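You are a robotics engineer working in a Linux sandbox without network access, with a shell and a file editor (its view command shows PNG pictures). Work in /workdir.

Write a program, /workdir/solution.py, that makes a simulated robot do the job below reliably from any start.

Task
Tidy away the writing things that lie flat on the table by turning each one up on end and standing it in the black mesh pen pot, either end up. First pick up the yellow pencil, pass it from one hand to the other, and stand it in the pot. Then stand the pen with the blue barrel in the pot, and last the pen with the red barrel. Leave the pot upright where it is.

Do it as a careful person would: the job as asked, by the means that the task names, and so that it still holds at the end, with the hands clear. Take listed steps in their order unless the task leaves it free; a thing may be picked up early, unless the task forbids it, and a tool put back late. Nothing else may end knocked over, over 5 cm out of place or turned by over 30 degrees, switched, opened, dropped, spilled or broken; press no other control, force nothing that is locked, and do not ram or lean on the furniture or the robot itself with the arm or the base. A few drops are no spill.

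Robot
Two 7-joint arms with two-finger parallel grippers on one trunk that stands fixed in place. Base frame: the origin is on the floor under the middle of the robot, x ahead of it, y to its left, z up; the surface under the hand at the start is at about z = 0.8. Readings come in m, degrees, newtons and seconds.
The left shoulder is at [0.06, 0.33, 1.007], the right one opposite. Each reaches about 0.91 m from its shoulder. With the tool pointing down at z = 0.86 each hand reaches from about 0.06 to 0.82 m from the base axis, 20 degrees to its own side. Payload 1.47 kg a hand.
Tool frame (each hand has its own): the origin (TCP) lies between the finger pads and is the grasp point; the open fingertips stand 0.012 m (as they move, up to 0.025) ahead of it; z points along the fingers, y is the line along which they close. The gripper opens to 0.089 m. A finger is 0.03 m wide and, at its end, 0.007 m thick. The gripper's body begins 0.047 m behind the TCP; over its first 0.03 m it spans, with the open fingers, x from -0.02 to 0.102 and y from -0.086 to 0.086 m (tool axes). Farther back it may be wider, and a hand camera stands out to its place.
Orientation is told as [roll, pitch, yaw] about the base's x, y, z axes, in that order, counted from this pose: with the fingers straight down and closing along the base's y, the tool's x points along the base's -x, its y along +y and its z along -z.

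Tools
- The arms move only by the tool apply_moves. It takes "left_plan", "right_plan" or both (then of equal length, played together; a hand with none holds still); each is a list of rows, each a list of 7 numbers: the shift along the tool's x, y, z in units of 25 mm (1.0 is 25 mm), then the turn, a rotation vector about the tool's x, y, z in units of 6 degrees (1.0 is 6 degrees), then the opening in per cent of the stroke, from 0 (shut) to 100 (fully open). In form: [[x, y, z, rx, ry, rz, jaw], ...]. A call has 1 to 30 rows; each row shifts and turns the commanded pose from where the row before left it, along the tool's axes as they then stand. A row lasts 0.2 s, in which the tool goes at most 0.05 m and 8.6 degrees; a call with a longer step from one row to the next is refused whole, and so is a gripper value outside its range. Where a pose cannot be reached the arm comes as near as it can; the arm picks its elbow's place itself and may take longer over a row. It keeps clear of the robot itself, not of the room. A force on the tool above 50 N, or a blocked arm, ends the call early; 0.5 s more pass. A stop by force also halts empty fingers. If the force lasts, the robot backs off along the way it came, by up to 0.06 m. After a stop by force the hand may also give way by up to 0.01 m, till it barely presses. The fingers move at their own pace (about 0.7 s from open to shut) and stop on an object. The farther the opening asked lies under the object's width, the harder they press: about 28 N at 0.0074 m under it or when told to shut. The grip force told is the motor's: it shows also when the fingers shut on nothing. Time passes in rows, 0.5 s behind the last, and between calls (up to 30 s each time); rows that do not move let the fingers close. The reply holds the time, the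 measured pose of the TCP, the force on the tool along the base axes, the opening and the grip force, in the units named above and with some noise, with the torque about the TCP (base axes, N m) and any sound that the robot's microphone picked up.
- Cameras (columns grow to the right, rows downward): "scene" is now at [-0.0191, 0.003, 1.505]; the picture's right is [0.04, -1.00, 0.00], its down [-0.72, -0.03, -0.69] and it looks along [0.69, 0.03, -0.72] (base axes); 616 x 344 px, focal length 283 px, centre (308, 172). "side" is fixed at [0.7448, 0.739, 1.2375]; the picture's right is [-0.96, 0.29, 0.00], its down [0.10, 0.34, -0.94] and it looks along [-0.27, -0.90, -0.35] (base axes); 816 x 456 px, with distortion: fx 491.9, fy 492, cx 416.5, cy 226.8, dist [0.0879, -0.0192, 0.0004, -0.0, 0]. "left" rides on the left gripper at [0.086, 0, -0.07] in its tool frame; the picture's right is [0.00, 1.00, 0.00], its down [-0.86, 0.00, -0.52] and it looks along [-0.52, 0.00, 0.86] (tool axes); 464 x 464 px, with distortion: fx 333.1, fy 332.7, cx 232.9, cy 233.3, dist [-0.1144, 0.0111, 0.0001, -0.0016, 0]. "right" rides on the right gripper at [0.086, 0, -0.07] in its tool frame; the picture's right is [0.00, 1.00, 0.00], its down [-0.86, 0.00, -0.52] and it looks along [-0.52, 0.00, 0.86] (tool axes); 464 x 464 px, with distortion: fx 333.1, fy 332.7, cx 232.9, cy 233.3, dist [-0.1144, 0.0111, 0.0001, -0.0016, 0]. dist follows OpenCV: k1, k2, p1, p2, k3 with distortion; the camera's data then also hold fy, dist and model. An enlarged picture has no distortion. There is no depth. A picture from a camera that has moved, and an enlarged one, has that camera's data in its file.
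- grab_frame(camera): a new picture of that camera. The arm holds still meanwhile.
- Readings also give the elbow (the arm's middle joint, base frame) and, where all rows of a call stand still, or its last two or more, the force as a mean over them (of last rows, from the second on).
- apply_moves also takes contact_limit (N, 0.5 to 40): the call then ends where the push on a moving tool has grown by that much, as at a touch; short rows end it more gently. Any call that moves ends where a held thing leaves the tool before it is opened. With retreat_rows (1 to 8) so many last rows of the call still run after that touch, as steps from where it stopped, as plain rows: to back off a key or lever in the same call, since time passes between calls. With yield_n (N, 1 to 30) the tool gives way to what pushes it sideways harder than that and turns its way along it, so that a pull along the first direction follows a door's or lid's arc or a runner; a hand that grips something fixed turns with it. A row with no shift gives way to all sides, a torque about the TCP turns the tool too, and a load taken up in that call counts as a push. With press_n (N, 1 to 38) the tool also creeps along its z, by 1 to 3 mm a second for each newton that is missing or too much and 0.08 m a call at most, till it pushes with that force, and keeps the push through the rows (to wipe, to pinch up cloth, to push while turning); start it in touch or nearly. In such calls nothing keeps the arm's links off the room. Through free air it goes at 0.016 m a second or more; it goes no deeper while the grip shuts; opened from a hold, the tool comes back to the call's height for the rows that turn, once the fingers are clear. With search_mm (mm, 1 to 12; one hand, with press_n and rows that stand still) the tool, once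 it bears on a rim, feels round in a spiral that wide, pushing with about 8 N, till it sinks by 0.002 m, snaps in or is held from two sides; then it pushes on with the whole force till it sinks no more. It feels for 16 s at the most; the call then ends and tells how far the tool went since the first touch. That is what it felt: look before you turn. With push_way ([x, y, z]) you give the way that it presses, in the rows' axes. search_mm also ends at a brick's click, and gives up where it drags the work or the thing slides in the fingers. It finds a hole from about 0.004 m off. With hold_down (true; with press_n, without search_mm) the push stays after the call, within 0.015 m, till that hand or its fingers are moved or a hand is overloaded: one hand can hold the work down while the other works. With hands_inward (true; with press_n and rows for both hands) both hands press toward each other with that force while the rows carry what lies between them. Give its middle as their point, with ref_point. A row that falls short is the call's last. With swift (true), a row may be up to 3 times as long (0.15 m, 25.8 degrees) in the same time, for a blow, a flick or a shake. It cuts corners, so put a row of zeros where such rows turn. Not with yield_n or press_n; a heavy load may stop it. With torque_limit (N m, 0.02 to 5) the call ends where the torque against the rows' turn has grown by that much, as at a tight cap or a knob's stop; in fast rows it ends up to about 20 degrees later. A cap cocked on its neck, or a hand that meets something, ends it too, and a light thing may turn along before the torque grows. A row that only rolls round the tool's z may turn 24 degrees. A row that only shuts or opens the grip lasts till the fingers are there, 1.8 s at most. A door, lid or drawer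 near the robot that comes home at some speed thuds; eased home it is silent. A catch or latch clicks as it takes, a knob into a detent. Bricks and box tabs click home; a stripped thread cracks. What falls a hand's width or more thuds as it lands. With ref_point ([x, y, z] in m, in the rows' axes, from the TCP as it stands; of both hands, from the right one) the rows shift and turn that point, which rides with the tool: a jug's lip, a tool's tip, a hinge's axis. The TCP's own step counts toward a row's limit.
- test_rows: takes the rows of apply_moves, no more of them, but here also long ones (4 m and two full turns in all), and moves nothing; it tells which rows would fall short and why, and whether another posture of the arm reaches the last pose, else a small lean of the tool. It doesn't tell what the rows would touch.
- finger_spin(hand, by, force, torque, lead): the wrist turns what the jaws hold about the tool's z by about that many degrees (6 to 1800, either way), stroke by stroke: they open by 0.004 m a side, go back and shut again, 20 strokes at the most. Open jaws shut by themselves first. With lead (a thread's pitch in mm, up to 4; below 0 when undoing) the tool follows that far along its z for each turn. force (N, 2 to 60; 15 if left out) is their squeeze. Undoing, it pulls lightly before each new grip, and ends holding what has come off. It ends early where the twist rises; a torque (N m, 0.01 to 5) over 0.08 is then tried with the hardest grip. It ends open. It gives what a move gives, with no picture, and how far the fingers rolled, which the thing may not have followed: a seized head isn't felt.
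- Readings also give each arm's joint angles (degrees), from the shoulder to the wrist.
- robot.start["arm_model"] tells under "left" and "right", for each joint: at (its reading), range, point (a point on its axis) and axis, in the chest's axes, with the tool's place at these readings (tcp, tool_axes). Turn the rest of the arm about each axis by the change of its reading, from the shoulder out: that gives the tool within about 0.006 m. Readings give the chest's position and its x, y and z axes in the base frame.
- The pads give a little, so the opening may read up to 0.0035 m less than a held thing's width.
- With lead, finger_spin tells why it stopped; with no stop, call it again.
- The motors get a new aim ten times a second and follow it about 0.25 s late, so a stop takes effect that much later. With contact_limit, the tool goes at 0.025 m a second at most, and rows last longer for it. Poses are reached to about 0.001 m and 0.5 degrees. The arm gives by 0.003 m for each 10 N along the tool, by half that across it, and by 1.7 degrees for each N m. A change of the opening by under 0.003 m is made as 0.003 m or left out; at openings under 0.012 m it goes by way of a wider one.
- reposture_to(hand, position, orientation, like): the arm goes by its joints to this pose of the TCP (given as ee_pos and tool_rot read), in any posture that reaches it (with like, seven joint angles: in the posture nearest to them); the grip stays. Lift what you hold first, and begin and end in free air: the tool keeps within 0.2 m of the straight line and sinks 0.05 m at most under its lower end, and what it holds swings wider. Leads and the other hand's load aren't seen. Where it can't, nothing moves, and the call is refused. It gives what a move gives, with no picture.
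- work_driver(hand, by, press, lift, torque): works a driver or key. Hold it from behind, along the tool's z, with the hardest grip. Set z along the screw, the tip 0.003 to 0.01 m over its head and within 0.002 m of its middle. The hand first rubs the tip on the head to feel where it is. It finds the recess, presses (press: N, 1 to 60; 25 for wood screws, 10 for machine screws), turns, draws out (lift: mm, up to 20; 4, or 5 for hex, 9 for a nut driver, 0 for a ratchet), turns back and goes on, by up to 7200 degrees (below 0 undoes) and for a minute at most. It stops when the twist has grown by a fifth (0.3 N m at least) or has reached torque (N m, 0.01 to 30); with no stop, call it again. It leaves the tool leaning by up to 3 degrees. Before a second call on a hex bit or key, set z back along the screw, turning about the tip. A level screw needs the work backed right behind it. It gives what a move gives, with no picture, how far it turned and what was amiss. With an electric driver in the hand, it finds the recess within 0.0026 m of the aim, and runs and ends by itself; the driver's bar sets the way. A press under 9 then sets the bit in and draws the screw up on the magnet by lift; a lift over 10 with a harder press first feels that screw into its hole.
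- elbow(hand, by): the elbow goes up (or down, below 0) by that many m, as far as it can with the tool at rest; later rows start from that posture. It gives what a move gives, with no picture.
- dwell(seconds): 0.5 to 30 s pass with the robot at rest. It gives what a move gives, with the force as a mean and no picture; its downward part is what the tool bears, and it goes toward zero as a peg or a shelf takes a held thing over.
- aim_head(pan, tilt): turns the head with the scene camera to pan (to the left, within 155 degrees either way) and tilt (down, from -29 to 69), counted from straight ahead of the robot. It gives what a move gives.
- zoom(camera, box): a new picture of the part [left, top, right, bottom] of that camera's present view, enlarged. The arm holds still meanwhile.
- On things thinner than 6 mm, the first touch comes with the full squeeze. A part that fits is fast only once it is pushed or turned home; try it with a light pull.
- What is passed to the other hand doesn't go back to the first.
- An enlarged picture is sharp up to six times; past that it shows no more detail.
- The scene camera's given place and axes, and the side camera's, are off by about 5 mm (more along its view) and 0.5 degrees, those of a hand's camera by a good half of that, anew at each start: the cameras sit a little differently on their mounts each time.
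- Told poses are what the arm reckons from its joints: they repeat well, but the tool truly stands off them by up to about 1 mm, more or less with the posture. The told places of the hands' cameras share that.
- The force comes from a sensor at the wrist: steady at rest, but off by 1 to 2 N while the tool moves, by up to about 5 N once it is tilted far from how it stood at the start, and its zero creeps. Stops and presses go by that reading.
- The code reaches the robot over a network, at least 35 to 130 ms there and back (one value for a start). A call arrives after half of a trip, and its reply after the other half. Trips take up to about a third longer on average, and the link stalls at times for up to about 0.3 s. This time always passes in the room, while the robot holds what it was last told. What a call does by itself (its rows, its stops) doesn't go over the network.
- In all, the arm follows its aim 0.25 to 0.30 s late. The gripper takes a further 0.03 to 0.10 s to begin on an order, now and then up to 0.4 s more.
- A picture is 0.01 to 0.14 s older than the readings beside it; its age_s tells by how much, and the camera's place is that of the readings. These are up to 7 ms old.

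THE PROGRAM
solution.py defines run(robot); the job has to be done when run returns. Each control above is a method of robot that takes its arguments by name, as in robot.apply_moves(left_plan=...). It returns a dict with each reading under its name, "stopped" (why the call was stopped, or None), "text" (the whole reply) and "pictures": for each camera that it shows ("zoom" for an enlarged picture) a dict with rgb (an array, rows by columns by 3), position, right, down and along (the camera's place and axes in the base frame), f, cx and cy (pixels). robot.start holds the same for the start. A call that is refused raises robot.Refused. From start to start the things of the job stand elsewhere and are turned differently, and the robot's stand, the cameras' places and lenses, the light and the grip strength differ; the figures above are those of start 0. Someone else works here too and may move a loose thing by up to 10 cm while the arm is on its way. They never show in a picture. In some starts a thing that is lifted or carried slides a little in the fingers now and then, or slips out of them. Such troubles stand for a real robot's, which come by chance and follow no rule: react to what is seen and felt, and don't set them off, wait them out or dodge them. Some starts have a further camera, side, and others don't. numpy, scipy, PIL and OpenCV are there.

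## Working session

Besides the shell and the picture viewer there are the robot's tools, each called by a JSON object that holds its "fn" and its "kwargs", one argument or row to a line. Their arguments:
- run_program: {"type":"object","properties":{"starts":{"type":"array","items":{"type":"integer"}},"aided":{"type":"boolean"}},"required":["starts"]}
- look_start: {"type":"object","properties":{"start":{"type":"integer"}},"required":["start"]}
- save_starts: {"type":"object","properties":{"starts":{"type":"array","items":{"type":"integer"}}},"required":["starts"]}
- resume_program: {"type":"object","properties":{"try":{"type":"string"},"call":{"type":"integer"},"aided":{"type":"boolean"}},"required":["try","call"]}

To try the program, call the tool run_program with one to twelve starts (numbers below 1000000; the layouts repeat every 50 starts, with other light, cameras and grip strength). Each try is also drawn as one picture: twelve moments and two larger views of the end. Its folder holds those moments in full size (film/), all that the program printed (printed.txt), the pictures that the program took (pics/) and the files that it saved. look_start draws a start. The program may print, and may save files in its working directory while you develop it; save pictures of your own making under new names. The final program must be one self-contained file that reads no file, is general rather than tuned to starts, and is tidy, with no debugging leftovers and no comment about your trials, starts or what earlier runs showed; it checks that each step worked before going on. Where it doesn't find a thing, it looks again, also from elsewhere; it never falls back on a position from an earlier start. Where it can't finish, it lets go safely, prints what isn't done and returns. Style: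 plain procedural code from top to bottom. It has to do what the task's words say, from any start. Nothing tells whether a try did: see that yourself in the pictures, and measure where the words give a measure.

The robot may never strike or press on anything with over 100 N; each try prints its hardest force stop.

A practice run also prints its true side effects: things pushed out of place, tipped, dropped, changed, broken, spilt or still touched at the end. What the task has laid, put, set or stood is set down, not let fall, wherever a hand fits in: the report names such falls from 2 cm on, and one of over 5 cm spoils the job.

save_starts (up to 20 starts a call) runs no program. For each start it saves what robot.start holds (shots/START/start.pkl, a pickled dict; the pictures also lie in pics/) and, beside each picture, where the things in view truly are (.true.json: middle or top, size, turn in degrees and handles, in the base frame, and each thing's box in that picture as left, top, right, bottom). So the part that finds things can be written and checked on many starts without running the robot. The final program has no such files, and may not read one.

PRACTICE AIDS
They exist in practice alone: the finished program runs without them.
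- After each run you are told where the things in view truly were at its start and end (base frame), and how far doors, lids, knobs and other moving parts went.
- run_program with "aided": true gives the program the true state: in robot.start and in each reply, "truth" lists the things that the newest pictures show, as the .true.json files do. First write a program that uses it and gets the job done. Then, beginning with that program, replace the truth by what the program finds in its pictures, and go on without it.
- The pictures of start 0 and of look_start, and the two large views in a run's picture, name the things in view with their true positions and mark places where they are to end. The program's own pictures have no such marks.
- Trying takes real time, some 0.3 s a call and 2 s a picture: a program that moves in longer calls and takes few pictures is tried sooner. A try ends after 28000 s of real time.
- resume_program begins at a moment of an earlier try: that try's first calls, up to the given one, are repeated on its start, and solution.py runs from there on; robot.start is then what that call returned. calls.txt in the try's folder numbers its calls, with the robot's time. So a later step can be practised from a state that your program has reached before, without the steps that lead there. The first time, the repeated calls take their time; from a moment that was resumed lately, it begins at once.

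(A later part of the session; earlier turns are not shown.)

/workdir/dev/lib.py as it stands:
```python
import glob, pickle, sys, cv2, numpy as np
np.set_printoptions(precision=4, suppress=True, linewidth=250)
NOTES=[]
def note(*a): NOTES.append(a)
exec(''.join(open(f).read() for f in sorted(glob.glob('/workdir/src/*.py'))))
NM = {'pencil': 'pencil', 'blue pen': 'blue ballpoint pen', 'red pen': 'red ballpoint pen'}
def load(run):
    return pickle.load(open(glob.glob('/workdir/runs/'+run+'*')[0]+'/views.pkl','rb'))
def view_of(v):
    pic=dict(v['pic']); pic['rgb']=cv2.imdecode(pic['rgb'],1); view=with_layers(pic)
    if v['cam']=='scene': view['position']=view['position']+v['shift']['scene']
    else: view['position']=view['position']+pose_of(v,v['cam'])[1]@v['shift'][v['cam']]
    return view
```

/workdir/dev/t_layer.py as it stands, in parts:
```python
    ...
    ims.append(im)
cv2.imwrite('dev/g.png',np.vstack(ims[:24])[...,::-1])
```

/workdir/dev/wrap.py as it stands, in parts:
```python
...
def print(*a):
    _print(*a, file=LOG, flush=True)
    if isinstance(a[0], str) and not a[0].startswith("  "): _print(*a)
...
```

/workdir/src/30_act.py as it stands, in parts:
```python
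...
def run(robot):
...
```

{"fn": "run_program", "kwargs": {
  "starts": [2,3,4,5,6,7,8,9],
  "aided": true
}}

```text
start 2: the program ran to its end; ended at 267 s after 133 calls; force stops 0; side effects: none; picture: runs/008_start2/film.png
truly, at the start (base frame, m): pencil middle [0.597, 0.031, 0.804], turned 8.0 degrees; pen pot middle [0.673, 0.122, 0.849], turned -106.0 degrees; blue ballpoint pen middle [0.664, -0.063, 0.805], turned -19.0 degrees; red ballpoint pen middle [0.488, -0.134, 0.805], turned -175.0 degrees; blue pen button middle [0.598, -0.041, 0.805], slid to -0.0 (shut 0.0, open 0.005)
truly, at the end (base frame, m): pencil middle [0.688, 0.116, 0.875], turned -18.0 degrees; pen pot middle [0.673, 0.122, 0.849], turned -106.0 degrees; blue ballpoint pen middle [0.679, 0.129, 0.859], turned 163.0 degrees; red ballpoint pen middle [0.669, 0.117, 0.878], turned 46.0 degrees; visit form middle [0.545, -0.492, 0.8], its own corners [[0.409, -0.379, 0.8], [0.402, -0.595, 0.801], [0.681, -0.605, 0.8], [0.688, -0.389, 0.8]], 100% lying open; lab request pad middle [0.629, 0.565, 0.805], turned -84.0 degrees; screen cloth middle [0.492, 0.74, 0.801], its own corners [[0.412, 0.815, 0.801], [0.419, 0.67, 0.801], [0.564, 0.67, 0.801], [0.557, 0.814, 0.801]], 100% lying open
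truly, parts that move: blue pen button slides from 0 (shut) to 5 (open) mm: -0 at the start, -0 to -0 on the way, -0 at the end; teal clipboard clip turns from 0 (shut) to 50 (open) degrees: -0 at the start, -0 to -0 on the way, -0 at the end; teal clipboard lid turns from 0 (shut) to 110 (open) degrees: 91.1 at the start, 91.1 to 91.1 on the way, 91.1 at the end; teal clipboard latch turns from 0 (shut) to 30 (open) degrees: -0 at the start, -0 to -0 on the way, -0 at the end; red pen button slides from 0 (shut) to 5 (open) mm: -0 at the start, -0 to -0 on the way, -0 at the end; teal clipboard pen flap turns from 0 (shut) to 91 (open) degrees: -0 at the start, -0 to -0 on the way, -0 at the end
The pencil slipped out of the left hand.
The pencil slipped out of the left hand.
All three stand in the pot.

start 3: the program ran to its end; ended at 201 s after 98 calls; force stops 0; side effects: none; picture: runs/008_start3/film.png
truly, at the start (base frame, m): pencil middle [0.739, 0.341, 0.804], turned 113.0 degrees; pen pot middle [0.702, 0.129, 0.849], turned 111.0 degrees; blue ballpoint pen middle [0.62, -0.136, 0.805], turned -28.0 degrees; red ballpoint pen middle [0.519, -0.002, 0.805], turned -167.0 degrees; blue pen button middle [0.558, -0.104, 0.805], slid to -0.0 (shut 0.0, open 0.005); lab request pad middle [0.529, 0.665, 0.805], turned -84.0 degrees; screen cloth middle [0.442, 0.84, 0.801], its own corners [[0.362, 0.915, 0.801], [0.369, 0.77, 0.801], [0.514, 0.77, 0.801], [0.507, 0.914, 0.801]], 100% lying open
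truly, at the end (base frame, m): pencil middle [0.713, 0.117, 0.875], turned 151.0 degrees; pen pot middle [0.702, 0.129, 0.849], turned 111.0 degrees; blue ballpoint pen middle [0.724, 0.128, 0.865], turned 130.0 degrees; red ballpoint pen middle [0.714, 0.129, 0.875], turned -30.0 degrees; visit form middle [0.495, -0.392, 0.8], its own corners [[0.359, -0.279, 0.8], [0.352, -0.495, 0.801], [0.631, -0.505, 0.8], [0.638, -0.289, 0.8]], 100% lying open; lined note sheet middle [0.49, -0.652, 0.8], its own corners [[0.345, -0.552, 0.801], [0.356, -0.767, 0.8], [0.635, -0.753, 0.8], [0.624, -0.537, 0.8]], 100% lying open; lab request pad middle [0.529, 0.665, 0.805], turned -84.0 degrees
truly, parts that move: blue pen button slides from 0 (shut) to 5 (open) mm: -0 at the start, -0 to -0 on the way, -0 at the end; teal clipboard clip turns from 0 (shut) to 50 (open) degrees: -0 at the start, -0 to -0 on the way, -0 at the end; red pen button slides from 0 (shut) to 5 (open) mm: -0 at the start, -0 to -0 on the way, -0 at the end; teal clipboard lid turns from 0 (shut) to 110 (open) degrees: 91.1 at the start, 91.1 to 91.1 on the way, 91.1 at the end; teal clipboard latch turns from 0 (shut) to 30 (open) degrees: -0 at the start, -0 to -0 on the way, -0 at the end; left top drawer slides from 0 (shut) to 420 (open) mm: 0 at the start, 0 to 0 on the way, 0 at the end; teal clipboard pen flap turns from 0 (shut) to 91 (open) degrees: -0 at the start, -0 to -0 on the way, -0 at the end
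All three stand in the pot.

start 4: the program ran to its end; ended at 365 s after 199 calls; force stops 0; side effects: none; picture: runs/008_start4/film.png
truly, at the start (base frame, m): pencil middle [0.781, 0.243, 0.804], turned 163.0 degrees; pen pot middle [0.715, -0.059, 0.849], turned 58.0 degrees; blue ballpoint pen middle [0.683, -0.165, 0.805], turned 5.0 degrees; red ballpoint pen middle [0.534, -0.154, 0.805], turned 92.0 degrees; screen cloth middle [0.442, 0.74, 0.801], its own corners [[0.362, 0.815, 0.801], [0.369, 0.67, 0.801], [0.514, 0.67, 0.801], [0.507, 0.814, 0.801]], 100% lying open; lab request pad middle [0.581, 0.565, 0.805], turned -84.0 degrees; ink pad lid middle [0.694, 0.755, 0.814], turned to -0.0 degrees (shut 0.0, open 115.0); ink pad middle [0.696, 0.755, 0.805], turned -90.0 degrees; rubber stamp middle [0.786, 0.635, 0.839], turned -82.0 degrees; red pen button middle [0.537, -0.224, 0.805], slid to -0.0 (shut 0.0, open 0.005); left top drawer middle [0.544, 0.602, 0.653], slid to 0.0 (shut 0.0, open 0.42)
truly, at the end (base frame, m): pencil middle [0.728, -0.068, 0.875], turned 160.0 degrees; pen pot middle [0.715, -0.059, 0.849], turned 58.0 degrees; blue ballpoint pen middle [0.719, -0.054, 0.858], turned 162.0 degrees; red ballpoint pen middle [0.529, -0.148, 0.805], turned 91.0 degrees; visit form middle [0.495, -0.492, 0.8], its own corners [[0.359, -0.379, 0.8], [0.352, -0.595, 0.801], [0.631, -0.605, 0.8], [0.638, -0.389, 0.8]], 100% lying open; lab request pad middle [0.581, 0.565, 0.805], turned -84.0 degrees; screen cloth middle [0.442, 0.74, 0.801], its own corners [[0.362, 0.815, 0.801], [0.369, 0.67, 0.801], [0.514, 0.67, 0.801], [0.507, 0.814, 0.801]], 100% lying open; lined note sheet middle [0.49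, -0.752, 0.8], its own corners [[0.345, -0.652, 0.801], [0.356, -0.867, 0.8], [0.635, -0.853, 0.8], [0.624, -0.637, 0.8]], 100% lying open
truly, parts that move: ink pad lid turns from 0 (shut) to 115 (open) degrees: -0 at the start, -0 to -0 on the way, -0 at the end; red pen button slides from 0 (shut) to 5 (open) mm: -0 at the start, -0 to -0 on the way, -0 at the end; left top drawer slides from 0 (shut) to 420 (open) mm: 0 at the start, 0 to 0 on the way, 0 at the end; teal clipboard clip turns from 0 (shut) to 50 (open) degrees: -0 at the start, -0 to -0 on the way, -0 at the end; teal clipboard lid turns from 0 (shut) to 110 (open) degrees: 91.1 at the start, 91.1 to 91.1 on the way, 91.1 at the end; teal clipboard latch turns from 0 (shut) to 30 (open) degrees: -0 at the start, -0 to -0 on the way, -0 at the end; blue pen button slides from 0 (shut) to 5 (open) mm: -0 at the start, -0 to -0 on the way, -0 at the end; teal clipboard pen flap turns from 0 (shut) to 91 (open) degrees: -0 at the start, -0 to -0 on the way, -0 at the end
Cannot go on: the red pen would not go into the pot.
Not in the pot: red pen

start 5: the program ran to its end; ended at 194 s after 98 calls; force stops 0; side effects: none; picture: runs/008_start5/film.png
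truly, at the start (base frame, m): pencil middle [0.739, 0.333, 0.804], turned 84.0 degrees; pen pot middle [0.696, 0.028, 0.849], turned -41.0 degrees; blue ballpoint pen middle [0.612, -0.082, 0.805], turned -92.0 degrees; red ballpoint pen middle [0.437, -0.125, 0.805], turned -166.0 degrees; screen cloth middle [0.392, 0.79, 0.801], its own corners [[0.312, 0.865, 0.801], [0.319, 0.72, 0.801], [0.464, 0.72, 0.801], [0.457, 0.864, 0.801]], 100% lying open; lab request pad middle [0.556, 0.615, 0.805], turned -84.0 degrees; red pen button middle [0.504, -0.107, 0.805], slid to -0.0 (shut 0.0, open 0.005); teal clipboard latch middle [0.776, -0.048, 1.063], turned to -0.0 degrees (shut 0.0, open 30.0)
truly, at the end (base frame, m): pencil middle [0.711, 0.025, 0.875], turned 168.0 degrees; pen pot middle [0.696, 0.028, 0.849], turned -41.0 degrees; blue ballpoint pen middle [0.716, 0.015, 0.875], turned -1.0 degrees; red ballpoint pen middle [0.703, 0.015, 0.875], turned 3.0 degrees; visit form middle [0.445, -0.442, 0.8], its own corners [[0.309, -0.329, 0.8], [0.302, -0.545, 0.801], [0.581, -0.555, 0.8], [0.588, -0.339, 0.8]], 100% lying open; lab request pad middle [0.556, 0.615, 0.805], turned -84.0 degrees; lined note sheet middle [0.44, -0.702, 0.8], its own corners [[0.295, -0.602, 0.801], [0.306, -0.817, 0.8], [0.585, -0.803, 0.8], [0.574, -0.587, 0.8]], 100% lying open
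truly, parts that move: red pen button slides from 0 (shut) to 5 (open) mm: -0 at the start, -0 to -0 on the way, -0 at the end; teal clipboard latch turns from 0 (shut) to 30 (open) degrees: -0 at the start, -0 to -0 on the way, -0 at the end; teal clipboard clip turns from 0 (shut) to 50 (open) degrees: -0 at the start, -0 to -0 on the way, -0 at the end; teal clipboard lid turns from 0 (shut) to 110 (open) degrees: 91.1 at the start, 91.1 to 91.1 on the way, 91.1 at the end; blue pen button slides from 0 (shut) to 5 (open) mm: -0 at the start, -0 to -0 on the way, -0 at the end; black pen button slides from 0 (shut) to 5 (open) mm: -0 at the start, -0 to -0 on the way, -0 at the end; teal clipboard pen flap turns from 0 (shut) to 91 (open) degrees: -0 at the start, -0 to -0 on the way, -0 at the end; ink pad lid turns from 0 (shut) to 115 (open) degrees: -0 at the start, -0 to -0 on the way, -0 at the end
Not in the pot: blue pen

start 6: the program ran to its end; ended at 314 s after 146 calls; force stops 0; side effects: none; picture: runs/008_start6/film.png
truly, at the start (base frame, m): pencil middle [0.793, 0.353, 0.804], turned -126.0 degrees; pen pot middle [0.692, 0.025, 0.849], turned -167.0 degrees; blue ballpoint pen middle [0.741, -0.079, 0.805], turned 8.0 degrees; red ballpoint pen middle [0.607, -0.186, 0.805], turned -78.0 degrees; screen cloth middle [0.442, 0.79, 0.801], its own corners [[0.362, 0.865, 0.801], [0.369, 0.72, 0.801], [0.514, 0.72, 0.801], [0.507, 0.864, 0.801]], 100% lying open; lab request pad middle [0.599, 0.615, 0.805], turned -84.0 degrees
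truly, at the end (base frame, m): pencil middle [0.703, 0.017, 0.875], turned 147.0 degrees; pen pot middle [0.691, 0.026, 0.849], turned -169.0 degrees; blue ballpoint pen middle [0.71, 0.024, 0.865], turned 140.0 degrees; red ballpoint pen middle [0.698, 0.037, 0.86], turned 157.0 degrees; visit form middle [0.495, -0.442, 0.8], its own corners [[0.359, -0.329, 0.8], [0.352, -0.545, 0.801], [0.631, -0.555, 0.8], [0.638, -0.339, 0.8]], 100% lying open; lined note sheet middle [0.49, -0.702, 0.8], its own corners [[0.345, -0.602, 0.801], [0.356, -0.817, 0.8], [0.635, -0.803, 0.8], [0.624, -0.587, 0.8]], 100% lying open; lab request pad middle [0.599, 0.615, 0.805], turned -84.0 degrees
truly, parts that move: teal clipboard latch turns from 0 (shut) to 30 (open) degrees: -0 at the start, -0 to -0 on the way, -0 at the end; teal clipboard lid turns from 0 (shut) to 110 (open) degrees: 91.1 at the start, 91.1 to 91.1 on the way, 91.1 at the end; teal clipboard clip turns from 0 (shut) to 50 (open) degrees: -0 at the start, -0 to -0 on the way, -0 at the end; blue pen button slides from 0 (shut) to 5 (open) mm: -0 at the start, -0 to -0 on the way, -0 at the end; red pen button slides from 0 (shut) to 5 (open) mm: -0 at the start, -0 to -0 on the way, -0 at the end; black pen button slides from 0 (shut) to 5 (open) mm: -0 at the start, -0 to -0 on the way, -0 at the end; teal clipboard pen flap turns from 0 (shut) to 91 (open) degrees: -0 at the start, -0 to -0 on the way, -0 at the end; left top drawer slides from 0 (shut) to 420 (open) mm: 0 at the start, 0 to 0 on the way, 0 at the end
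The pencil slipped out of the right hand.
All three stand in the pot.

start 7: the program ran to its end; ended at 202 s after 97 calls; force stops 0; side effects: none; picture: runs/008_start7/film.png
truly, at the start (base frame, m): pencil middle [0.629, 0.193, 0.804], turned 10.0 degrees; pen pot middle [0.674, -0.039, 0.849], turned -82.0 degrees; blue ballpoint pen middle [0.648, -0.17, 0.805], turned -26.0 degrees; red ballpoint pen middle [0.468, -0.142, 0.805], turned -84.0 degrees; lab request pad middle [0.475, 0.577, 0.805], turned -84.0 degrees; screen cloth middle [0.442, 0.79, 0.801], its own corners [[0.362, 0.865, 0.801], [0.369, 0.72, 0.801], [0.514, 0.72, 0.801], [0.507, 0.864, 0.801]], 100% lying open; ink pad lid middle [0.588, 0.767, 0.814], turned to -0.0 degrees (shut 0.0, open 115.0); ink pad middle [0.59, 0.767, 0.805], turned -90.0 degrees; rubber stamp middle [0.68, 0.647, 0.839], turned -82.0 degrees; surface cleaner bottle trigger middle [0.771, 0.807, 0.98], turned to -0.0 degrees (shut 0.0, open 20.0); red pen button middle [0.46, -0.073, 0.805], slid to -0.0 (shut 0.0, open 0.005); surface cleaner bottle middle [0.775, 0.776, 0.912], turned -82.0 degrees; blue pen button middle [0.585, -0.141, 0.805], slid to -0.0 (shut 0.0, open 0.005); visit form middle [0.495, -0.442, 0.8], its own corners [[0.359, -0.329, 0.8], [0.352, -0.545, 0.801], [0.631, -0.555, 0.8], [0.638, -0.339, 0.8]], 100% lying open
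truly, at the end (base frame, m): pencil middle [0.703, -0.036, 0.886], turned 16.0 degrees; pen pot middle [0.674, -0.039, 0.849], turned -82.0 degrees; blue ballpoint pen middle [0.673, -0.044, 0.858], turned 133.0 degrees; red ballpoint pen middle [0.683, -0.035, 0.859], turned 130.0 degrees; lab request pad middle [0.475, 0.577, 0.805], turned -84.0 degrees; visit form middle [0.495, -0.442, 0.8], its own corners [[0.359, -0.329, 0.8], [0.352, -0.545, 0.801], [0.631, -0.555, 0.8], [0.638, -0.339, 0.8]], 100% lying open; lined note sheet middle [0.49, -0.702, 0.8], its own corners [[0.345, -0.602, 0.801], [0.356, -0.817, 0.8], [0.635, -0.803, 0.8], [0.624, -0.587, 0.8]], 100% lying open
truly, parts that move: ink pad lid turns from 0 (shut) to 115 (open) degrees: -0 at the start, -0 to -0 on the way, -0 at the end; surface cleaner bottle trigger turns from 0 (shut) to 20 (open) degrees: -0 at the start, -0 to -0 on the way, -0 at the end; red pen button slides from 0 (shut) to 5 (open) mm: -0 at the start, -0 to -0 on the way, -0 at the end; blue pen button slides from 0 (shut) to 5 (open) mm: -0 at the start, -0 to -0 on the way, -0 at the end; teal clipboard latch turns from 0 (shut) to 30 (open) degrees: -0 at the start, -0 to -0 on the way, -0 at the end; teal clipboard lid turns from 0 (shut) to 110 (open) degrees: 91.1 at the start, 91.1 to 91.1 on the way, 91.1 at the end; teal clipboard clip turns from 0 (shut) to 50 (open) degrees: -0 at the start, -0 to -0 on the way, -0 at the end; teal clipboard pen flap turns from 0 (shut) to 91 (open) degrees: -0 at the start, -0 to -0 on the way, -0 at the end
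All three stand in the pot.

start 8: the program ran to its end; ended at 107 s after 65 calls; force stops 0; side effects: none; picture: runs/008_start8/film.png
truly, at the start (base frame, m): pencil middle [0.671, 0.302, 0.804], turned 175.0 degrees; pen pot middle [0.722, -0.031, 0.849], turned 56.0 degrees; blue ballpoint pen middle [0.83, -0.17, 0.805], turned 92.0 degrees; red ballpoint pen middle [0.622, -0.093, 0.805], turned -108.0 degrees; screen cloth middle [0.492, 0.79, 0.801], its own corners [[0.412, 0.865, 0.801], [0.419, 0.72, 0.801], [0.564, 0.72, 0.801], [0.557, 0.864, 0.801]], 100% lying open; lab request pad middle [0.611, 0.615, 0.805], turned -84.0 degrees
truly, at the end (base frame, m): pencil middle [0.734, -0.041, 0.875], turned 152.0 degrees; pen pot middle [0.722, -0.031, 0.849], turned 56.0 degrees; blue ballpoint pen middle [0.83, -0.17, 0.805], turned 92.0 degrees; red ballpoint pen middle [0.622, -0.093, 0.805], turned -108.0 degrees; visit form middle [0.545, -0.442, 0.8], its own corners [[0.409, -0.329, 0.8], [0.402, -0.545, 0.801], [0.681, -0.555, 0.8], [0.688, -0.339, 0.8]], 100% lying open; lab request pad middle [0.611, 0.615, 0.805], turned -84.0 degrees; lined note sheet middle [0.54, -0.702, 0.8], its own corners [[0.395, -0.602, 0.801], [0.406, -0.817, 0.8], [0.685, -0.803, 0.8], [0.674, -0.587, 0.8]], 100% lying open
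truly, parts that move: red pen button slides from 0 (shut) to 5 (open) mm: -0 at the start, -0 to -0 on the way, -0 at the end; teal clipboard clip turns from 0 (shut) to 50 (open) degrees: -0 at the start, -0 to -0 on the way, -0 at the end; teal clipboard lid turns from 0 (shut) to 110 (open) degrees: 91.1 at the start, 91.1 to 91.1 on the way, 91.1 at the end; teal clipboard latch turns from 0 (shut) to 30 (open) degrees: -0 at the start, -0 to -0 on the way, -0 at the end; blue pen button slides from 0 (shut) to 5 (open) mm: -0 at the start, -0 to -0 on the way, -0 at the end; black pen button slides from 0 (shut) to 5 (open) mm: -0 at the start, -0 to -0 on the way, -0 at the end; left top drawer slides from 0 (shut) to 420 (open) mm: 0 at the start, 0 to 0 on the way, 0 at the end; ink pad lid turns from 0 (shut) to 115 (open) degrees: -0 at the start, -0 to -0 on the way, -0 at the end
Cannot go on: the blue pen lies where no hand can get at it.
Not in the pot: blue pen, red pen

start 9: the program ran to its end; ended at 120 s after 80 calls; force stops 0; side effects: pencil is still touched; picture: runs/008_start9/film.png
truly, at the start (base frame, m): pencil middle [0.709, 0.237, 0.804], turned -107.0 degrees; pen pot middle [0.758, 0.022, 0.849], turned -39.0 degrees; blue ballpoint pen middle [0.621, -0.118, 0.805], turned 98.0 degrees; red ballpoint pen middle [0.581, -0.01, 0.805], turned -173.0 degrees
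truly, at the end (base frame, m): pencil middle [0.354, 0.544, 1.154], turned 120.0 degrees; pen pot middle [0.758, 0.022, 0.849], turned -39.0 degrees; blue ballpoint pen middle [0.621, -0.118, 0.805], turned 98.0 degrees; red ballpoint pen middle [0.581, -0.01, 0.805], turned -173.0 degrees; visit form middle [0.495, -0.442, 0.8], its own corners [[0.359, -0.329, 0.8], [0.352, -0.545, 0.801], [0.631, -0.555, 0.8], [0.638, -0.339, 0.8]], 100% lying open; lab request pad middle [0.53, 0.615, 0.805], turned -84.0 degrees; lined note sheet middle [0.49, -0.702, 0.8], its own corners [[0.345, -0.602, 0.801], [0.356, -0.817, 0.8], [0.635, -0.803, 0.8], [0.624, -0.587, 0.8]], 100% lying open
truly, parts that move: teal clipboard clip turns from 0 (shut) to 50 (open) degrees: -0 at the start, -0 to -0 on the way, -0 at the end; teal clipboard lid turns from 0 (shut) to 110 (open) degrees: 91.1 at the start, 91.1 to 91.1 on the way, 91.1 at the end; teal clipboard latch turns from 0 (shut) to 30 (open) degrees: -0 at the start, -0 to -0 on the way, -0 at the end; blue pen button slides from 0 (shut) to 5 (open) mm: -0 at the start, -0 to -0 on the way, -0 at the end; black pen button slides from 0 (shut) to 5 (open) mm: -0 at the start, -0 to -0 on the way, -0 at the end; teal clipboard pen flap turns from 0 (shut) to 91 (open) degrees: -0 at the start, -0 to -0 on the way, -0 at the end; red pen button slides from 0 (shut) to 5 (open) mm: -0 at the start, -0 to -0 on the way, -0 at the end
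Cannot go on: the pencil would not go into the pot.
Not in the pot: pencil, blue pen, red pen
```

```bash
cd /workdir; python3 dev/brief.py 008
```

```text
008_start2 P:gripL2 P:gripL1 STOP24:pick_up>shift:the held thing left the tool |The pencil slipped out of the left hand. P:gripL2 P:gripL1 pass1 STOP42:pass_over>travel:the held thing left the tool [ |The pencil slipped out of the left hand. P:gripL1 P:gripL1 pass1 st2 st1 rel5 B:gripR1 B:gripR0 st7 st7 st7 rel4 R:gripL1 R:gripL0 st7 st7 rel14 |All three stand in the pot.
008_start3 P:gripL1 P:gripL0 pass1 SLID(-0.25,-4) st2 st1 rel4 B:gripR1 B:gripR0 st8 HOLDERR4 st7 rel4 R:gripL1 R:gripL0 st9 st6 st6 rel15 |All three stand in the pot.
008_start4 P:gripL3 P:gripL1 pass3 st2 st1 rel6 B:gripL1 B:gripL0 st6 st6 rel4 R:gripR1 R:gripR0 LAY R:gripR0 R:gripR0 LAY R:gripR0 R:gripR0 LAY R:gripR0 R:gripR0 LAY R:gripR0 R:gripR0 LAY R:gripR0 R:gripR0 LAY R:gripR0 R:gripR0 LAY R:gripR0 R:gripR0 LAY |Cannot go on: the red pen would not go into the pot. |Not in the pot: red pen
008_start5 P:gripL4 P:gripL3 pass2 st2 st1 rel8 B:gripR1 B:gripR0 st6 st5 rel14 R:gripL1 R:gripL0 SLID(-9,0) st7 SLID(7.5,-0) st7 st6 rel13 |Not in the pot: blue pen
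008_start6 P:gripL1 P:gripL0 MOVED:pencil[0. P:gripL0 P:gripL0 pass1 st2 STOP46:stand_in_pot>travel:the held thing left the tool [ |The pencil slipped out of the right hand. P:rakeR6 P:shiftR6 P:rakeR6 P:rakeR6 P:shiftR6 P:shiftR5 LAY P:gripR1 P:gripR0 st2 st1 rel6 B:gripL2 B:gripL1 st7 st7 st6 rel5 R:gripR1 R:gripR0 st6 st6 HOLDERR5 st6 STOP139:stand_in_pot:TOUCH rel3 |All three stand in the pot.
008_start7 P:gripR1 P:gripR0 pass1 st2 st1 rel5 B:gripR1 B:gripR0 st3 st3 rel4 R:gripR1 R:gripR0 st7 st7 st7 rel5 |All three stand in the pot.
008_start8 P:gripL5 P:gripL4 MOVED:pencil[0. P:gripL5 P:gripL4 P:gripL4 pass2 st2 st1 rel6 B:gripLinf |Cannot go on: the blue pen lies where no hand can get at it. |Not in the pot: blue pen, red pen
008_start9 P:gripL1 P:gripL0 MOVED:pencil[0. SLID(-35,32) HOLDERR46 pass1 SLID(-35,14) HOLDERR37 SLID(-11.75,14) HOLDERR42 HOLDERR42 HOLDERR42 HOLDERR41 HOLDERR42 HOLDERR42 HOLDERR42 HOLDERR42 HOLDERR42 HOLDERR42 HOLDERR42 HOLDERR42 HOLDERR42 HOLDERR42 |Cannot go on: the pencil would not go into the pot. |Not in the pot: pencil, blue pen, red pen
```

```bash
cd /workdir && L() { grep -v "# travel" runs/$1/log.txt | awk -v a=$2 -v b=$3 '/^[0-9]+ /{n=$1} n>=a&&n<=b' | cut -c1-${4:-230}; }; declare -f L > dev/f.sh; L 008_start2 22 25; echo ...; L 008_start2 38 44; echo; L 008_start6 44 48;  echo; L 008_start9 17 34
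```

```text
22 39.0 l 2 pick_up>shift [0.5372, 0.0226, 0.8285] w 0.028 F [-1.1, 0.7, 2.2] q [20, 22, 21, 123, -90, 38, 123]   
23 40.6 l 3 pick_up>set_fingers [0.537, 0.0231, 0.8284] w 0.0075 F [-1.0, 0.4, 1.9] q [20, 22, 21, 123, -91, 38, 123]   
24 42.1 l 5 pick_up>shift [0.5364, 0.0228, 0.8879] w 0.0 F [-1.2, 0.6, 1.6] q [19, 14, 22, 124, -80, 37, 112] inhand [-18 -1 101] stopped in row 5 (left hand): the held thing left the tool 
The pencil slipped out of the left hand.
25 zoom scene view 10 locate>table_views
  # lying blue pen [0.6644 -0.065 6.036] 0.5047 err [0.4 -2 4.8]
  # lying red pen [0.5392 -0.128 0.12] 0.1941 err [51.2 6 -178.1]
...
38 66.5 l 2 pick_up>shift [0.5345, 0.0244, 0.8284] w 0.028 F [-1.1, 0.8, 2.2] q [19, 22, 22, 123, -92, 38, 124]   
39 68.1 l 3 pick_up>set_fingers [0.5345, 0.0245, 0.8284] w 0.0075 F [-1.1, 0.7, 2.2] q [19, 22, 22, 124, -92, 38, 124]   
40 69.8 l 5 pick_up>shift [0.534, 0.024, 0.8886] w 0.0075 F [-1.1, 0.6, 1.9] q [17, 13, 24, 125, -81, 36, 112] inhand [25 -0 60]  
41 zoom left view 18 put_away>pass_over
  # held pencil full 0.9751 ends [0 0.0015] swing 0.75 slide 0 skew 0 
  # hold left tilt 44.2 mid [25.1 0 58.5] elev 0.9 TRUE mid [25.3 -0.4 60.2] tilt 0 z [0.86, 0.868]
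  # pass 0.6488 (0.48 0.15 0.88 -90 35 0.0375) 
42 72.6 l 30 pass_over>travel [0.5334, 0.0252, 1.0698] w 0.0 F [-1.0, 0.6, 1.8] q [16, -4, 26, 118, -47, 44, 78] inhand [-142 0 234] stopped in row 7 (left hand): the held thing left the tool [('heard', 'thud')]
The pencil slipped out of the left hand.
43 zoom scene view 19 locate>table_views
  # lying pencil [0.5988 0.0328 0.1071] 0.8614 err [0.8 -0.2 0.1]
  # lying blue pen [0.6644 -0.0628 5.974] 0.6752 err [0.4 0.2 1.3]
  # lying red pen [0.4926 -0.1324 3.199] 0.1777 err [4.6 1.6 -1.7]
  # pick pencil left grip 1.094 (1 45 0 0 0.018) 
44 77.3 l 14 pick_up>travel [0.5399, 0.0268, 0.8887] w 0.028 F [-1.0, 0.4, 2.0] q [17, 14, 23, 124, -81, 35, 111]   

44 80.7 l 18 pass_over>park>travel [0.3813, 0.5008, 1.1486] w 0.0319 F [0.0, 0.2, 0.1] q [-10, -21, -14, 107, -5, 93, -98]   
45 zoom right view 15 put_away>stand_in_pot
  # held pencil full 1 ends [-0.0025 -0.0035] swing -0.5 slide -0.0025 skew 0 
  # hold right tilt 45.6 mid [28.6 0 51.1] elev -0.7 TRUE mid [28.6 -0.1 53.8] tilt 23 z [0.871, 0.883]
  # stand 2.251 [0.0019 -0.0005 0.007] [-0.1177 0.0315 -0.9925] [0.9659 -0.2588 0] 
46 86.4 r 29 stand_in_pot>travel [0.6357, 0.0005, 1.1002] w 0.0 F [-0.4, 0.9, 0.3] q [63, 37, -53, 60, 23, 78, -130] inhand [13 -53 293] stopped in row 23 (right hand): the held thing left the tool [('heard', 'thud')]
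The pencil slipped out of the right hand.
47 zoom scene view 16 locate>table_views
  # lying pencil [0.6953 -0.0455 2.296] 0.7829 err [9.3 -5.5 2.6]
  # lying blue pen [0.7424 -0.0822 0.1645] 0.5948 err [1.4 -3.2 0.4]
  # lying red pen [0.6046 -0.1872 4.904] 0.8116 err [-2.4 -1.2 -1]
  # pick pencil right rake 5.615 (-1 0 30 0 0.08) 
48 95.1 r 30 pick_up>travel [0.6995, -0.0418, 0.9657] w 0.0 F [0.1, 0.9, 0.3] q [68, 48, -67, 87, 70, 56, 34]   

17 30.2 l 3 pick_up>travel [0.6945, 0.1857, 0.8898] w 0.0276 F [-0.3, -0.4, -0.2] q [40, 46, -25, 72, -18, 69, 102]   
18 zoom left view 9 put_away>pick_up
  # lying pencil [0.7093 0.2356 4.426] 0.8671 err [0.3 -1.4 0.6]
  # pick pencil left grip 0.3668 (-1 35 0 0 0.018) 
  ! moved pencil [0.709, 0.237, 0.804] -107.0 -> [0.676, 0.143, 0.804] -106.0
19 32.8 l 5 pick_up>feel_down [0.6928, 0.1802, 0.8412] w 0.0276 F [-0.1, -0.5, -0.3] q [40, 49, -24, 75, -18, 64, 106]   
20 34.6 l 6 pick_up>feel_down [0.6934, 0.1816, 0.8329] w 0.0276 F [-0.1, -0.4, -0.2] q [40, 50, -25, 75, -18, 63, 106]   
21 36.5 l 11 pick_up>feel_down [0.6939, 0.1814, 0.8298] w 0.0276 F [-0.5, -0.3, 0.4] q [40, 51, -24, 74, -18, 64, 106]  stopped in row 7 (left hand): TOUCH 
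  # touch [0.0007 0.0006 0.0007] 
22 37.6 l 2 pick_up>shift [0.694, 0.1814, 0.8298] w 0.0276 F [-0.5, -0.2, 0.2] q [40, 51, -24, 74, -18, 64, 106]   
23 39.2 l 3 pick_up>set_fingers [0.694, 0.1814, 0.8299] w 0.0076 F [-0.2, -0.4, 0.1] q [40, 51, -24, 74, -18, 64, 106]   
24 40.8 l 5 pick_up>shift [0.693, 0.1811, 0.8902] w 0.0076 F [-0.1, -0.4, -0.2] q [40, 46, -25, 72, -18, 69, 103] inhand [-50 -2 -3]  
25 zoom left view 10 put_away>pass_over
  # held pencil full 0.9565 ends [0.0995 0.0395] swing -35 slide 0.032 skew -0.04 
  # hold left tilt 70.0 mid [-4.3 0.9 42.9] elev 35.0 TRUE mid [-49.8 -2.1 -2.9] tilt 5 z [0.86, 0.868]
  # pass 0.7853 (0.56 0.15 0.88 -90 35 0.0401) 
26 48.3 l 30 pass_over>travel [0.5777, 0.1856, 1.0203] w 0.0076 F [0.1, 0.1, 0.2] q [4, 28, -2, 73, 28, 100, -22] inhand [-51 -2 -4]  
27 53.1 l 21 pass_over>travel [0.5611, 0.1888, 0.8987] w 0.0076 F [0.0, -0.1, 0.8] q [-15, 26, 7, 114, 68, 78, -139] inhand [-51 -1 -5]  
28 58.6 r 23 pass_over>travel [0.5571, 0.0619, 0.946] w 0.032 F [-0.4, -0.2, -0.6] q [45, 22, -16, 100, 49, 49, -88]   
29 zoom left view 11 put_away>pass_over
  # held pencil full 0.8868 ends [0.0685 0] swing -35 slide 0.0145 skew -0.005 
  # hold left tilt 105.0 mid [-14.6 0 29.5] elev 34.8 TRUE mid [-51.6 -1 -4.8] tilt 35 z [0.799, 0.905]
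30 60.5 r 6 pass_over [0.561, 0.0744, 0.8722] w 0.032 F [-0.8, 0.3, -0.6] q [26, 34, -3, 106, 95, 61, -136]   
31 63.1 r 10 pass_over [0.5615, 0.1123, 0.8583] w 0.032 F [-0.9, -0.1, -0.9] q [28, 38, -1, 101, 97, 58, -136]   
32 64.8 r 3 pass_over>set_fingers [0.5615, 0.1123, 0.8583] w 0.0 F [-0.9, 0.0, -0.9] q [28, 38, -1, 101, 97, 58, -136]   
33 66.0 r 3 pass_over>shift [0.5612, 0.056, 0.8789] w 0.032 F [-0.8, 0.3, -0.9] q [26, 32, -5, 108, 94, 63, -136]   
34 zoom left view 12 put_away>pass_over
  # held pencil full 0.8994 ends [0.04 0.0005] swing -11.75 slide 0.014 skew 0.02 
  # hold left tilt 116.7 mid [-10.3 0.1 16.2] elev 46.5 TRUE mid [-51.8 -0.2 -5.2] tilt 35 z [0.799, 0.905]
```

```bash
cd /workdir && grep -n "held red" runs/008_start4/log.txt | head -3; grep "zoom right" runs/008_start4/log.txt | grep stand_in | head -5;  grep -B1 -A8 "zoom scene.*look_into" runs/008_start5/log.txt | tail -10 | cut -c1-150; grep -B1 -A1 "held red" runs/008_start5/log.txt | cut -c1-150
```

```text
151:  # held red pen full 1 ends [-0.0005 -0.0015] swing 0 slide -0.0015 skew -0.005 
177:  # held red pen full 1 ends [0 -0.001] swing 0 slide -0.001 skew -0.005 
203:  # held red pen full 0.9907 ends [-0.0005 -0.001] swing 0 slide -0.001 skew 0.005 
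34 zoom right view 12 put_away>stand_in_pot
36 zoom right view 13 put_away>stand_in_pot
80 zoom right view 24 put_away>stand_in_pot
96 zoom right view 27 put_away>stand_in_pot
112 zoom right view 30 put_away>stand_in_pot
96 zoom left view 30 look_into_pot>close_view
97 zoom scene view 31 stand_in_pot>look_into_pot
  # pot [0.6949 0.0279] 0.8204 err [-1.1 -0.1]
  # standing pencil [-0.033 0.0077 -0.0359 -0.0006] 0.5179 {'centre': [0.711, 0.025, 0.875], 'yaw': 168.0, 'tilt': 54}
  # standing pencil [-0.024 0.0065 -0.0339 -0.0001] 0.5564 {'centre': [0.711, 0.025, 0.875], 'yaw': 168.0, 'tilt': 54}
  # standing blue pen [0.0157 -0.0322 -0.0331 -0.0135] 0.0199 {'centre': [0.716, 0.015, 0.875], 'yaw': -1.0, 'tilt': 73}
  # standing blue pen [-0.0258 -0.0235 -0.0127 -0.0251] 0.0425 {'centre': [0.716, 0.015, 0.875], 'yaw': -1.0, 'tilt': 73}
  # standing red pen [-0.0143 -0.0148 0.021 -0.0157] 0.8363 {'centre': [0.703, 0.015, 0.875], 'yaw': 3.0, 'tilt': 71}
  # standing red pen [-0.0015 -0.0157 -0.0247 -0.0135] 0.5814 {'centre': [0.703, 0.015, 0.875], 'yaw': 3.0, 'tilt': 71}
  # travel left [0.38 0.5 1.15] [-13.47 -20.54 -11 106.8 -3.842 93.37 -129] (1.107 (0.8 1 0.0595 0)) 
83 zoom left view 27 put_away>stand_in_pot
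  # held red pen full 1 ends [0.012 0.0005] swing -9 slide 0.0005 skew 0.015 
  # hold left tilt 54.0 mid [10.6 -0.6 51.8] elev 8.7 TRUE mid [13.9 0.4 47.8] tilt 0 z [0.861, 0.871]
--
  # pot [0.6971 0.0276] 0.6846 err [1.1 -0.4]
  # held red pen full 1 ends [-0.013 -0.0005] swing 7.5 slide -0.0005 skew 0.015 
  # hold left tilt 46.5 mid [14.7 -0.6 49] elev 68.4 TRUE mid [14.9 0.6 47.1] tilt 68 z [0.929, 1.053]
--
  # pot [0.6964 0.0285] 0.5352 err [0.4 0.5]
  # held red pen full 1 ends [0 0.0005] swing 0 slide 0 skew 0.01 
  # hold left tilt 46.5 mid [14.7 -0.4 49] elev 76.1 TRUE mid [14.5 0.7 47.6] tilt 76 z [0.927, 1.055]
```

```bash
cd /workdir && cat > dev/views.py <<'EOF'
import pickle,sys,cv2,numpy as np,glob
ims=[]
for a in sys.argv[1:]:
    run,*ids=a.split(':'); d=glob.glob('runs/'+run+'*')[0] if not glob.glob('runs/'+run) else 'runs/'+run
    V=pickle.load(open(d+'/views.pkl','rb'))
    for i in map(int,ids):
        im=cv2.imdecode(V[i]['pic']['rgb'],1); k=344/im.shape[0]; im=cv2.resize(im,None,fx=k,fy=k,interpolation=cv2.INTER_AREA)
        cv2.putText(im,f"{run[-7:]} {i} {V[i]['cam']}",(5,20),0,0.6,(255,255,0),2); ims.append(im)
rows=[[]]
for im in ims:
    if sum(i.shape[1] for i in rows[-1])+im.shape[1]>1400: rows.append([])
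    rows[-1].append(im)
rows=[np.hstack(r) for r in rows]; W=max(r.shape[1] for r in rows)
cv2.imwrite('dev/g.png',np.vstack([np.pad(r,((0,0),(0,W-r.shape[1]),(0,0))) for r in rows])[...,::-1])
EOF
sed -i "s|glob.glob('/workdir/runs/'+run+'\*')\[0\]|(glob.glob('/workdir/runs/'+run)+glob.glob('/workdir/runs/'+run+'*'))[0]|" dev/lib.py
python3 dev/views.py 008_start2:10:19 008_start5:27:30:31 008_start9:10 008_start4:24; . dev/f.sh; L 008_start4 78 82
```

```text
78 157.6 r 3 pick_up>set_fingers [0.5357, -0.203, 0.8302] w 0.0125 F [0.0, 1.1, 2.8] q [115, -46, -108, 127, -15, 37, -80]   
79 159.2 r 5 pick_up>shift [0.5361, -0.2029, 0.89] w 0.0125 F [-0.1, 0.2, 0.0] q [108, -43, -99, 125, -11, 44, -78] inhand [25 -1 48]  
80 zoom right view 24 put_away>stand_in_pot
  # held red pen full 1 ends [-0.0005 -0.0015] swing 0 slide -0.0015 skew -0.005 
  # hold right tilt 35.0 mid [23.5 -0.2 45.9] elev -0.2 TRUE mid [25.1 -0.5 47.9] tilt 0 z [0.86, 0.87]
81 163.8 r 17 stand_in_pot>lay_down>travel [0.5291, -0.1952, 0.878] w 0.0125 F [0.0, 0.0, 0.1] q [110, -42, -101, 127, -9, 41, -79] inhand [25 -1 48]  
82 165.2 r 4 stand_in_pot>lay_down>feel_down [0.5305, -0.1955, 0.8417] w 0.0125 F [0.0, 0.3, 0.2] q [114, -44, -107, 128, -12, 37, -80] inhand [25 -0 48]  
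```

View /workdir/dev/g.png

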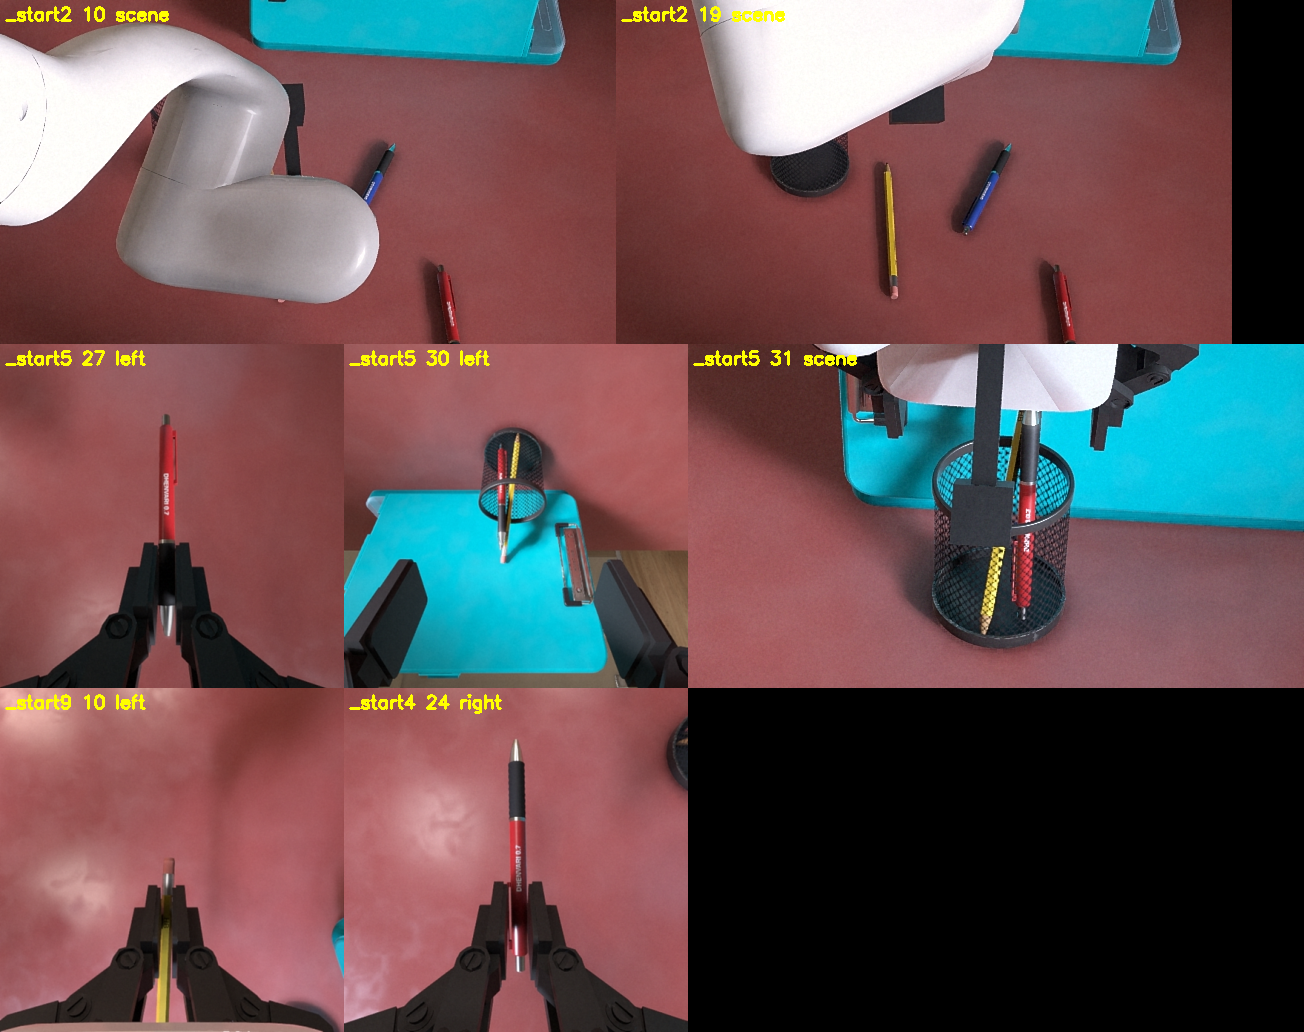

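```bash
cd /workdir && python3 - <<'EOF'
import sys; sys.path.insert(0,'dev')
from lib import *
for run in ['007_start0','007_start1']+['008_start%d'%i for i in range(2,10)]:
    V=load(run); T=V[-1]['truth']
    lid=[l for l in open('runs/'+run+'/log.txt') if '# lid' in l][0].strip()
    print(run,lid,V[-1]['shift']['scene'])
    if run in('007_start0','008_start8'):
      for k,t in T.items():
        if 'teal' in k: print('   ',k,{a:b for a,b in t.items() if a in('centre','size','foot_top_z','yaw')})
    else: print('   ',[(k[14:],t['centre']) for k,t in T.items() if k.endswith('board lid') or k.endswith('clip')])
EOF
grep -h inhand runs/008*/log.txt | grep -v "w 0.0 " | sed 's/.*inhand/inhand/' | cut -c1-22 | uniq | tr -d '\n' | sed 's/inhand//g' | cut -c1-2500
```

```text
007_start0 # lid [[0.8121 -0.2243 0.8] [1.112 0.131 1.078]] [0.0076 0.0019 0.    ]
    teal clipboard clip {'centre': [0.81, 0.097, 0.941]}
    teal clipboard lid {'centre': [0.815, -0.025, 0.941]}
    teal clipboard latch {'centre': [0.826, -0.048, 1.063]}
    teal storage clipboard {'centre': [0.95, -0.05, 0.814], 'size': [0.245, 0.363, 0.028], 'yaw': 0.0, 'foot_top_z': [0.8, 0.828]}
    teal clipboard pen flap {'centre': [0.95, -0.214, 0.825]}
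007_start1 # lid [[0.775 -0.1655 0.8] [1.075 0.1919 1.077]] [-0.0014 -0.0089  0.    ]
    [(' clip', [0.76, 0.147, 0.941]), (' lid', [0.765, 0.025, 0.941])]
008_start2 # lid [[0.8574 -0.2726 0.8] [1.157 0.0799 1.075]] [0.0108 0.0016 0.    ]
    [(' clip', [0.86, 0.047, 0.941]), (' lid', [0.865, -0.075, 0.941])]
008_start3 # lid [[0.8275 -0.1642 0.8] [1.127 0.1891 1.076]] [-0.0001 -0.0046  0.    ]
    [(' clip', [0.81, 0.147, 0.941]), (' lid', [0.815, 0.025, 0.941])]
008_start4 # lid [[0.8326 -0.2763 0.8] [1.133 0.0826 1.078]] [-0.0112  0.0037  0.    ]
    [(' clip', [0.81, 0.047, 0.941]), (' lid', [0.815, -0.075, 0.941])]
008_start5 # lid [[0.7778 -0.2202 0.8] [1.078 0.1372 1.078]] [-0.0055 -0.0028  0.    ]
    [(' clip', [0.76, 0.097, 0.941]), (' lid', [0.765, -0.025, 0.941])]
008_start6 # lid [[0.8477 -0.2219 0.8] [1.148 0.1334 1.076]] [-0.0196 -0.0003  0.    ]
    [(' lid', [0.815, -0.025, 0.941]), (' clip', [0.81, 0.097, 0.941])]
008_start7 # lid [[0.8157 -0.2259 0.8] [1.116 0.1262 1.074]] [0.0074 0.0039 0.    ]
    [(' lid', [0.815, -0.025, 0.941]), (' clip', [0.81, 0.097, 0.941])]
008_start8 # lid [[0.8648 -0.2141 0.8] [1.165 0.1366 1.072]] [ 0.0068 -0.0051  0.    ]
    teal clipboard clip {'centre': [0.86, 0.097, 0.941]}
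    teal clipboard lid {'centre': [0.865, -0.025, 0.941]}
    teal clipboard latch {'centre': [0.876, -0.048, 1.063]}
    teal storage clipboard {'centre': [1.0, -0.05, 0.814], 'size': [0.245, 0.363, 0.028], 'yaw': 0.0, 'foot_top_z': [0.8, 0.828]}
    teal clipboard pen flap {'centre': [1.0, -0.214, 0.825]}
008_start9 # lid [[0.8346 -0.2261 0.8] [1.135 0.1337 1.077]] [-0.0107  0.0024  0.    ]
    [(' clip', [0.81, 0.097, 0.941]), (' lid', [0.815, -0.025, 0.941])]
 [25 -0 60]   [25 0 60]   [25 0 61]   [25 1 61]   [35 -0 46]   [35 0 46]   [36 -0 46]   [35 0 46]   [21 0 54]   [21 -0 55]   [22 0 54]   [21 0 55]   [21 1 54]   [22 1 54]   [18 0 43]   [19 1 44]   [19 0 44]   [19 1 43]   [30 -1 55]   [30 -1 56]   [28 0 53]   [28 1 53]   [28 0 54]   [28 1 53]   [28 0 53]   [26 -1 49]   [26 -1 50]   [27 1 51]   [26 1 51]   [27 0 51]   [26 1 50]   [15 -1 50]   [16 1 49]   [14 1 48]   [15 1 48]   [14 2 48]   [14 1 48]   [36 0 45]   [36 1 45]   [28 1 54]   [29 1 54]   [28 0 54]   [28 -0 54]   [20 -0 55]   [21 0 55]   [22 -0 55]   [21 -1 55]   [22 -0 55]   [21 -0 55]   [25 -1 48]   [25 -0 48]   [25 -1 48]   [25 -1 47] stop [25 -0 48]   [25 -0 49]   [25 -1 48]   [26 -1 48]   [25 -0 48] stop [25 0 48]   [25 0 47]   [26 0 48]   [26 -0 48]   [26 -0 48] stop [25 -0 47]   [25 -0 48]   [24 -0 48]   [25 -1 47] stop [26 -1 48]   [26 0 48]   [26 -0 48]   [25 0 48]   [25 -0 47] stop [26 -1 49]   [26 -0 49]   [26 -0 48]   [25 -1 48]   [26 0 48] stopp [26 -1 49]   [26 -1 48]   [26 -1 49] stop [26 -1 48]   [25 -0 48]   [26 -1 48]   [26 -1 48] stop [36 -2 46]   [36 -2 45]   [30 -1 53]   [30 -0 52]   [30 0 53]   [30 -0 53]   [15 0 49]   [15 1 49]   [15 0 49]   [14 0 48]   [15 1 47]   [14 1 48]   [15 1 47]   [14 0 48]   [32 -1 55]   [32 -0 54]   [31 -1 55]   [10 0 24]   [11 0 25]   [10 -0 25]   [11 -0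 25]   [10 1 24] stopp [32 -0 54]   [31 -0 53]   [32 -0 53]   [31 -0 53]   [31 0 53]   [22 -2 55]   [21 -1 56]   [21 -0 57]   [21 0 56]   [21 -0 56]   [21 0 56]   [20 0 55]   [20 0 56]   [19 0 56]   [19 -0 55]   [19 -0 56] stop [30 0 53]   [30 -0 53]   [31 -0 55]   [31 -1 55]   [31 -0 55]   [23 1 55]   [22 1 55]   [22 1 56]   [22 1 55]   [22 1 56]   [21 2 55]   [21 1 55]   [22 2 55]   [21 1 56]   [21 2 55]   [21 2 56]   [21 1 56]   [37 -1 45]   [31 0 53]   [31 0 54]   [30 -0 53]   [31 0 53]   [-50 -2 -3]   [-51 -2 -4]   [-51 -1 -5]   [-51 -1 -4]   [-51 -0 -4]   [-52 -0 -4]   [-52 -1 -4]   [-52 -0 -4]   [-52 0 -5]   [-52 -0 -4]   [-51 -0 -4]  
```

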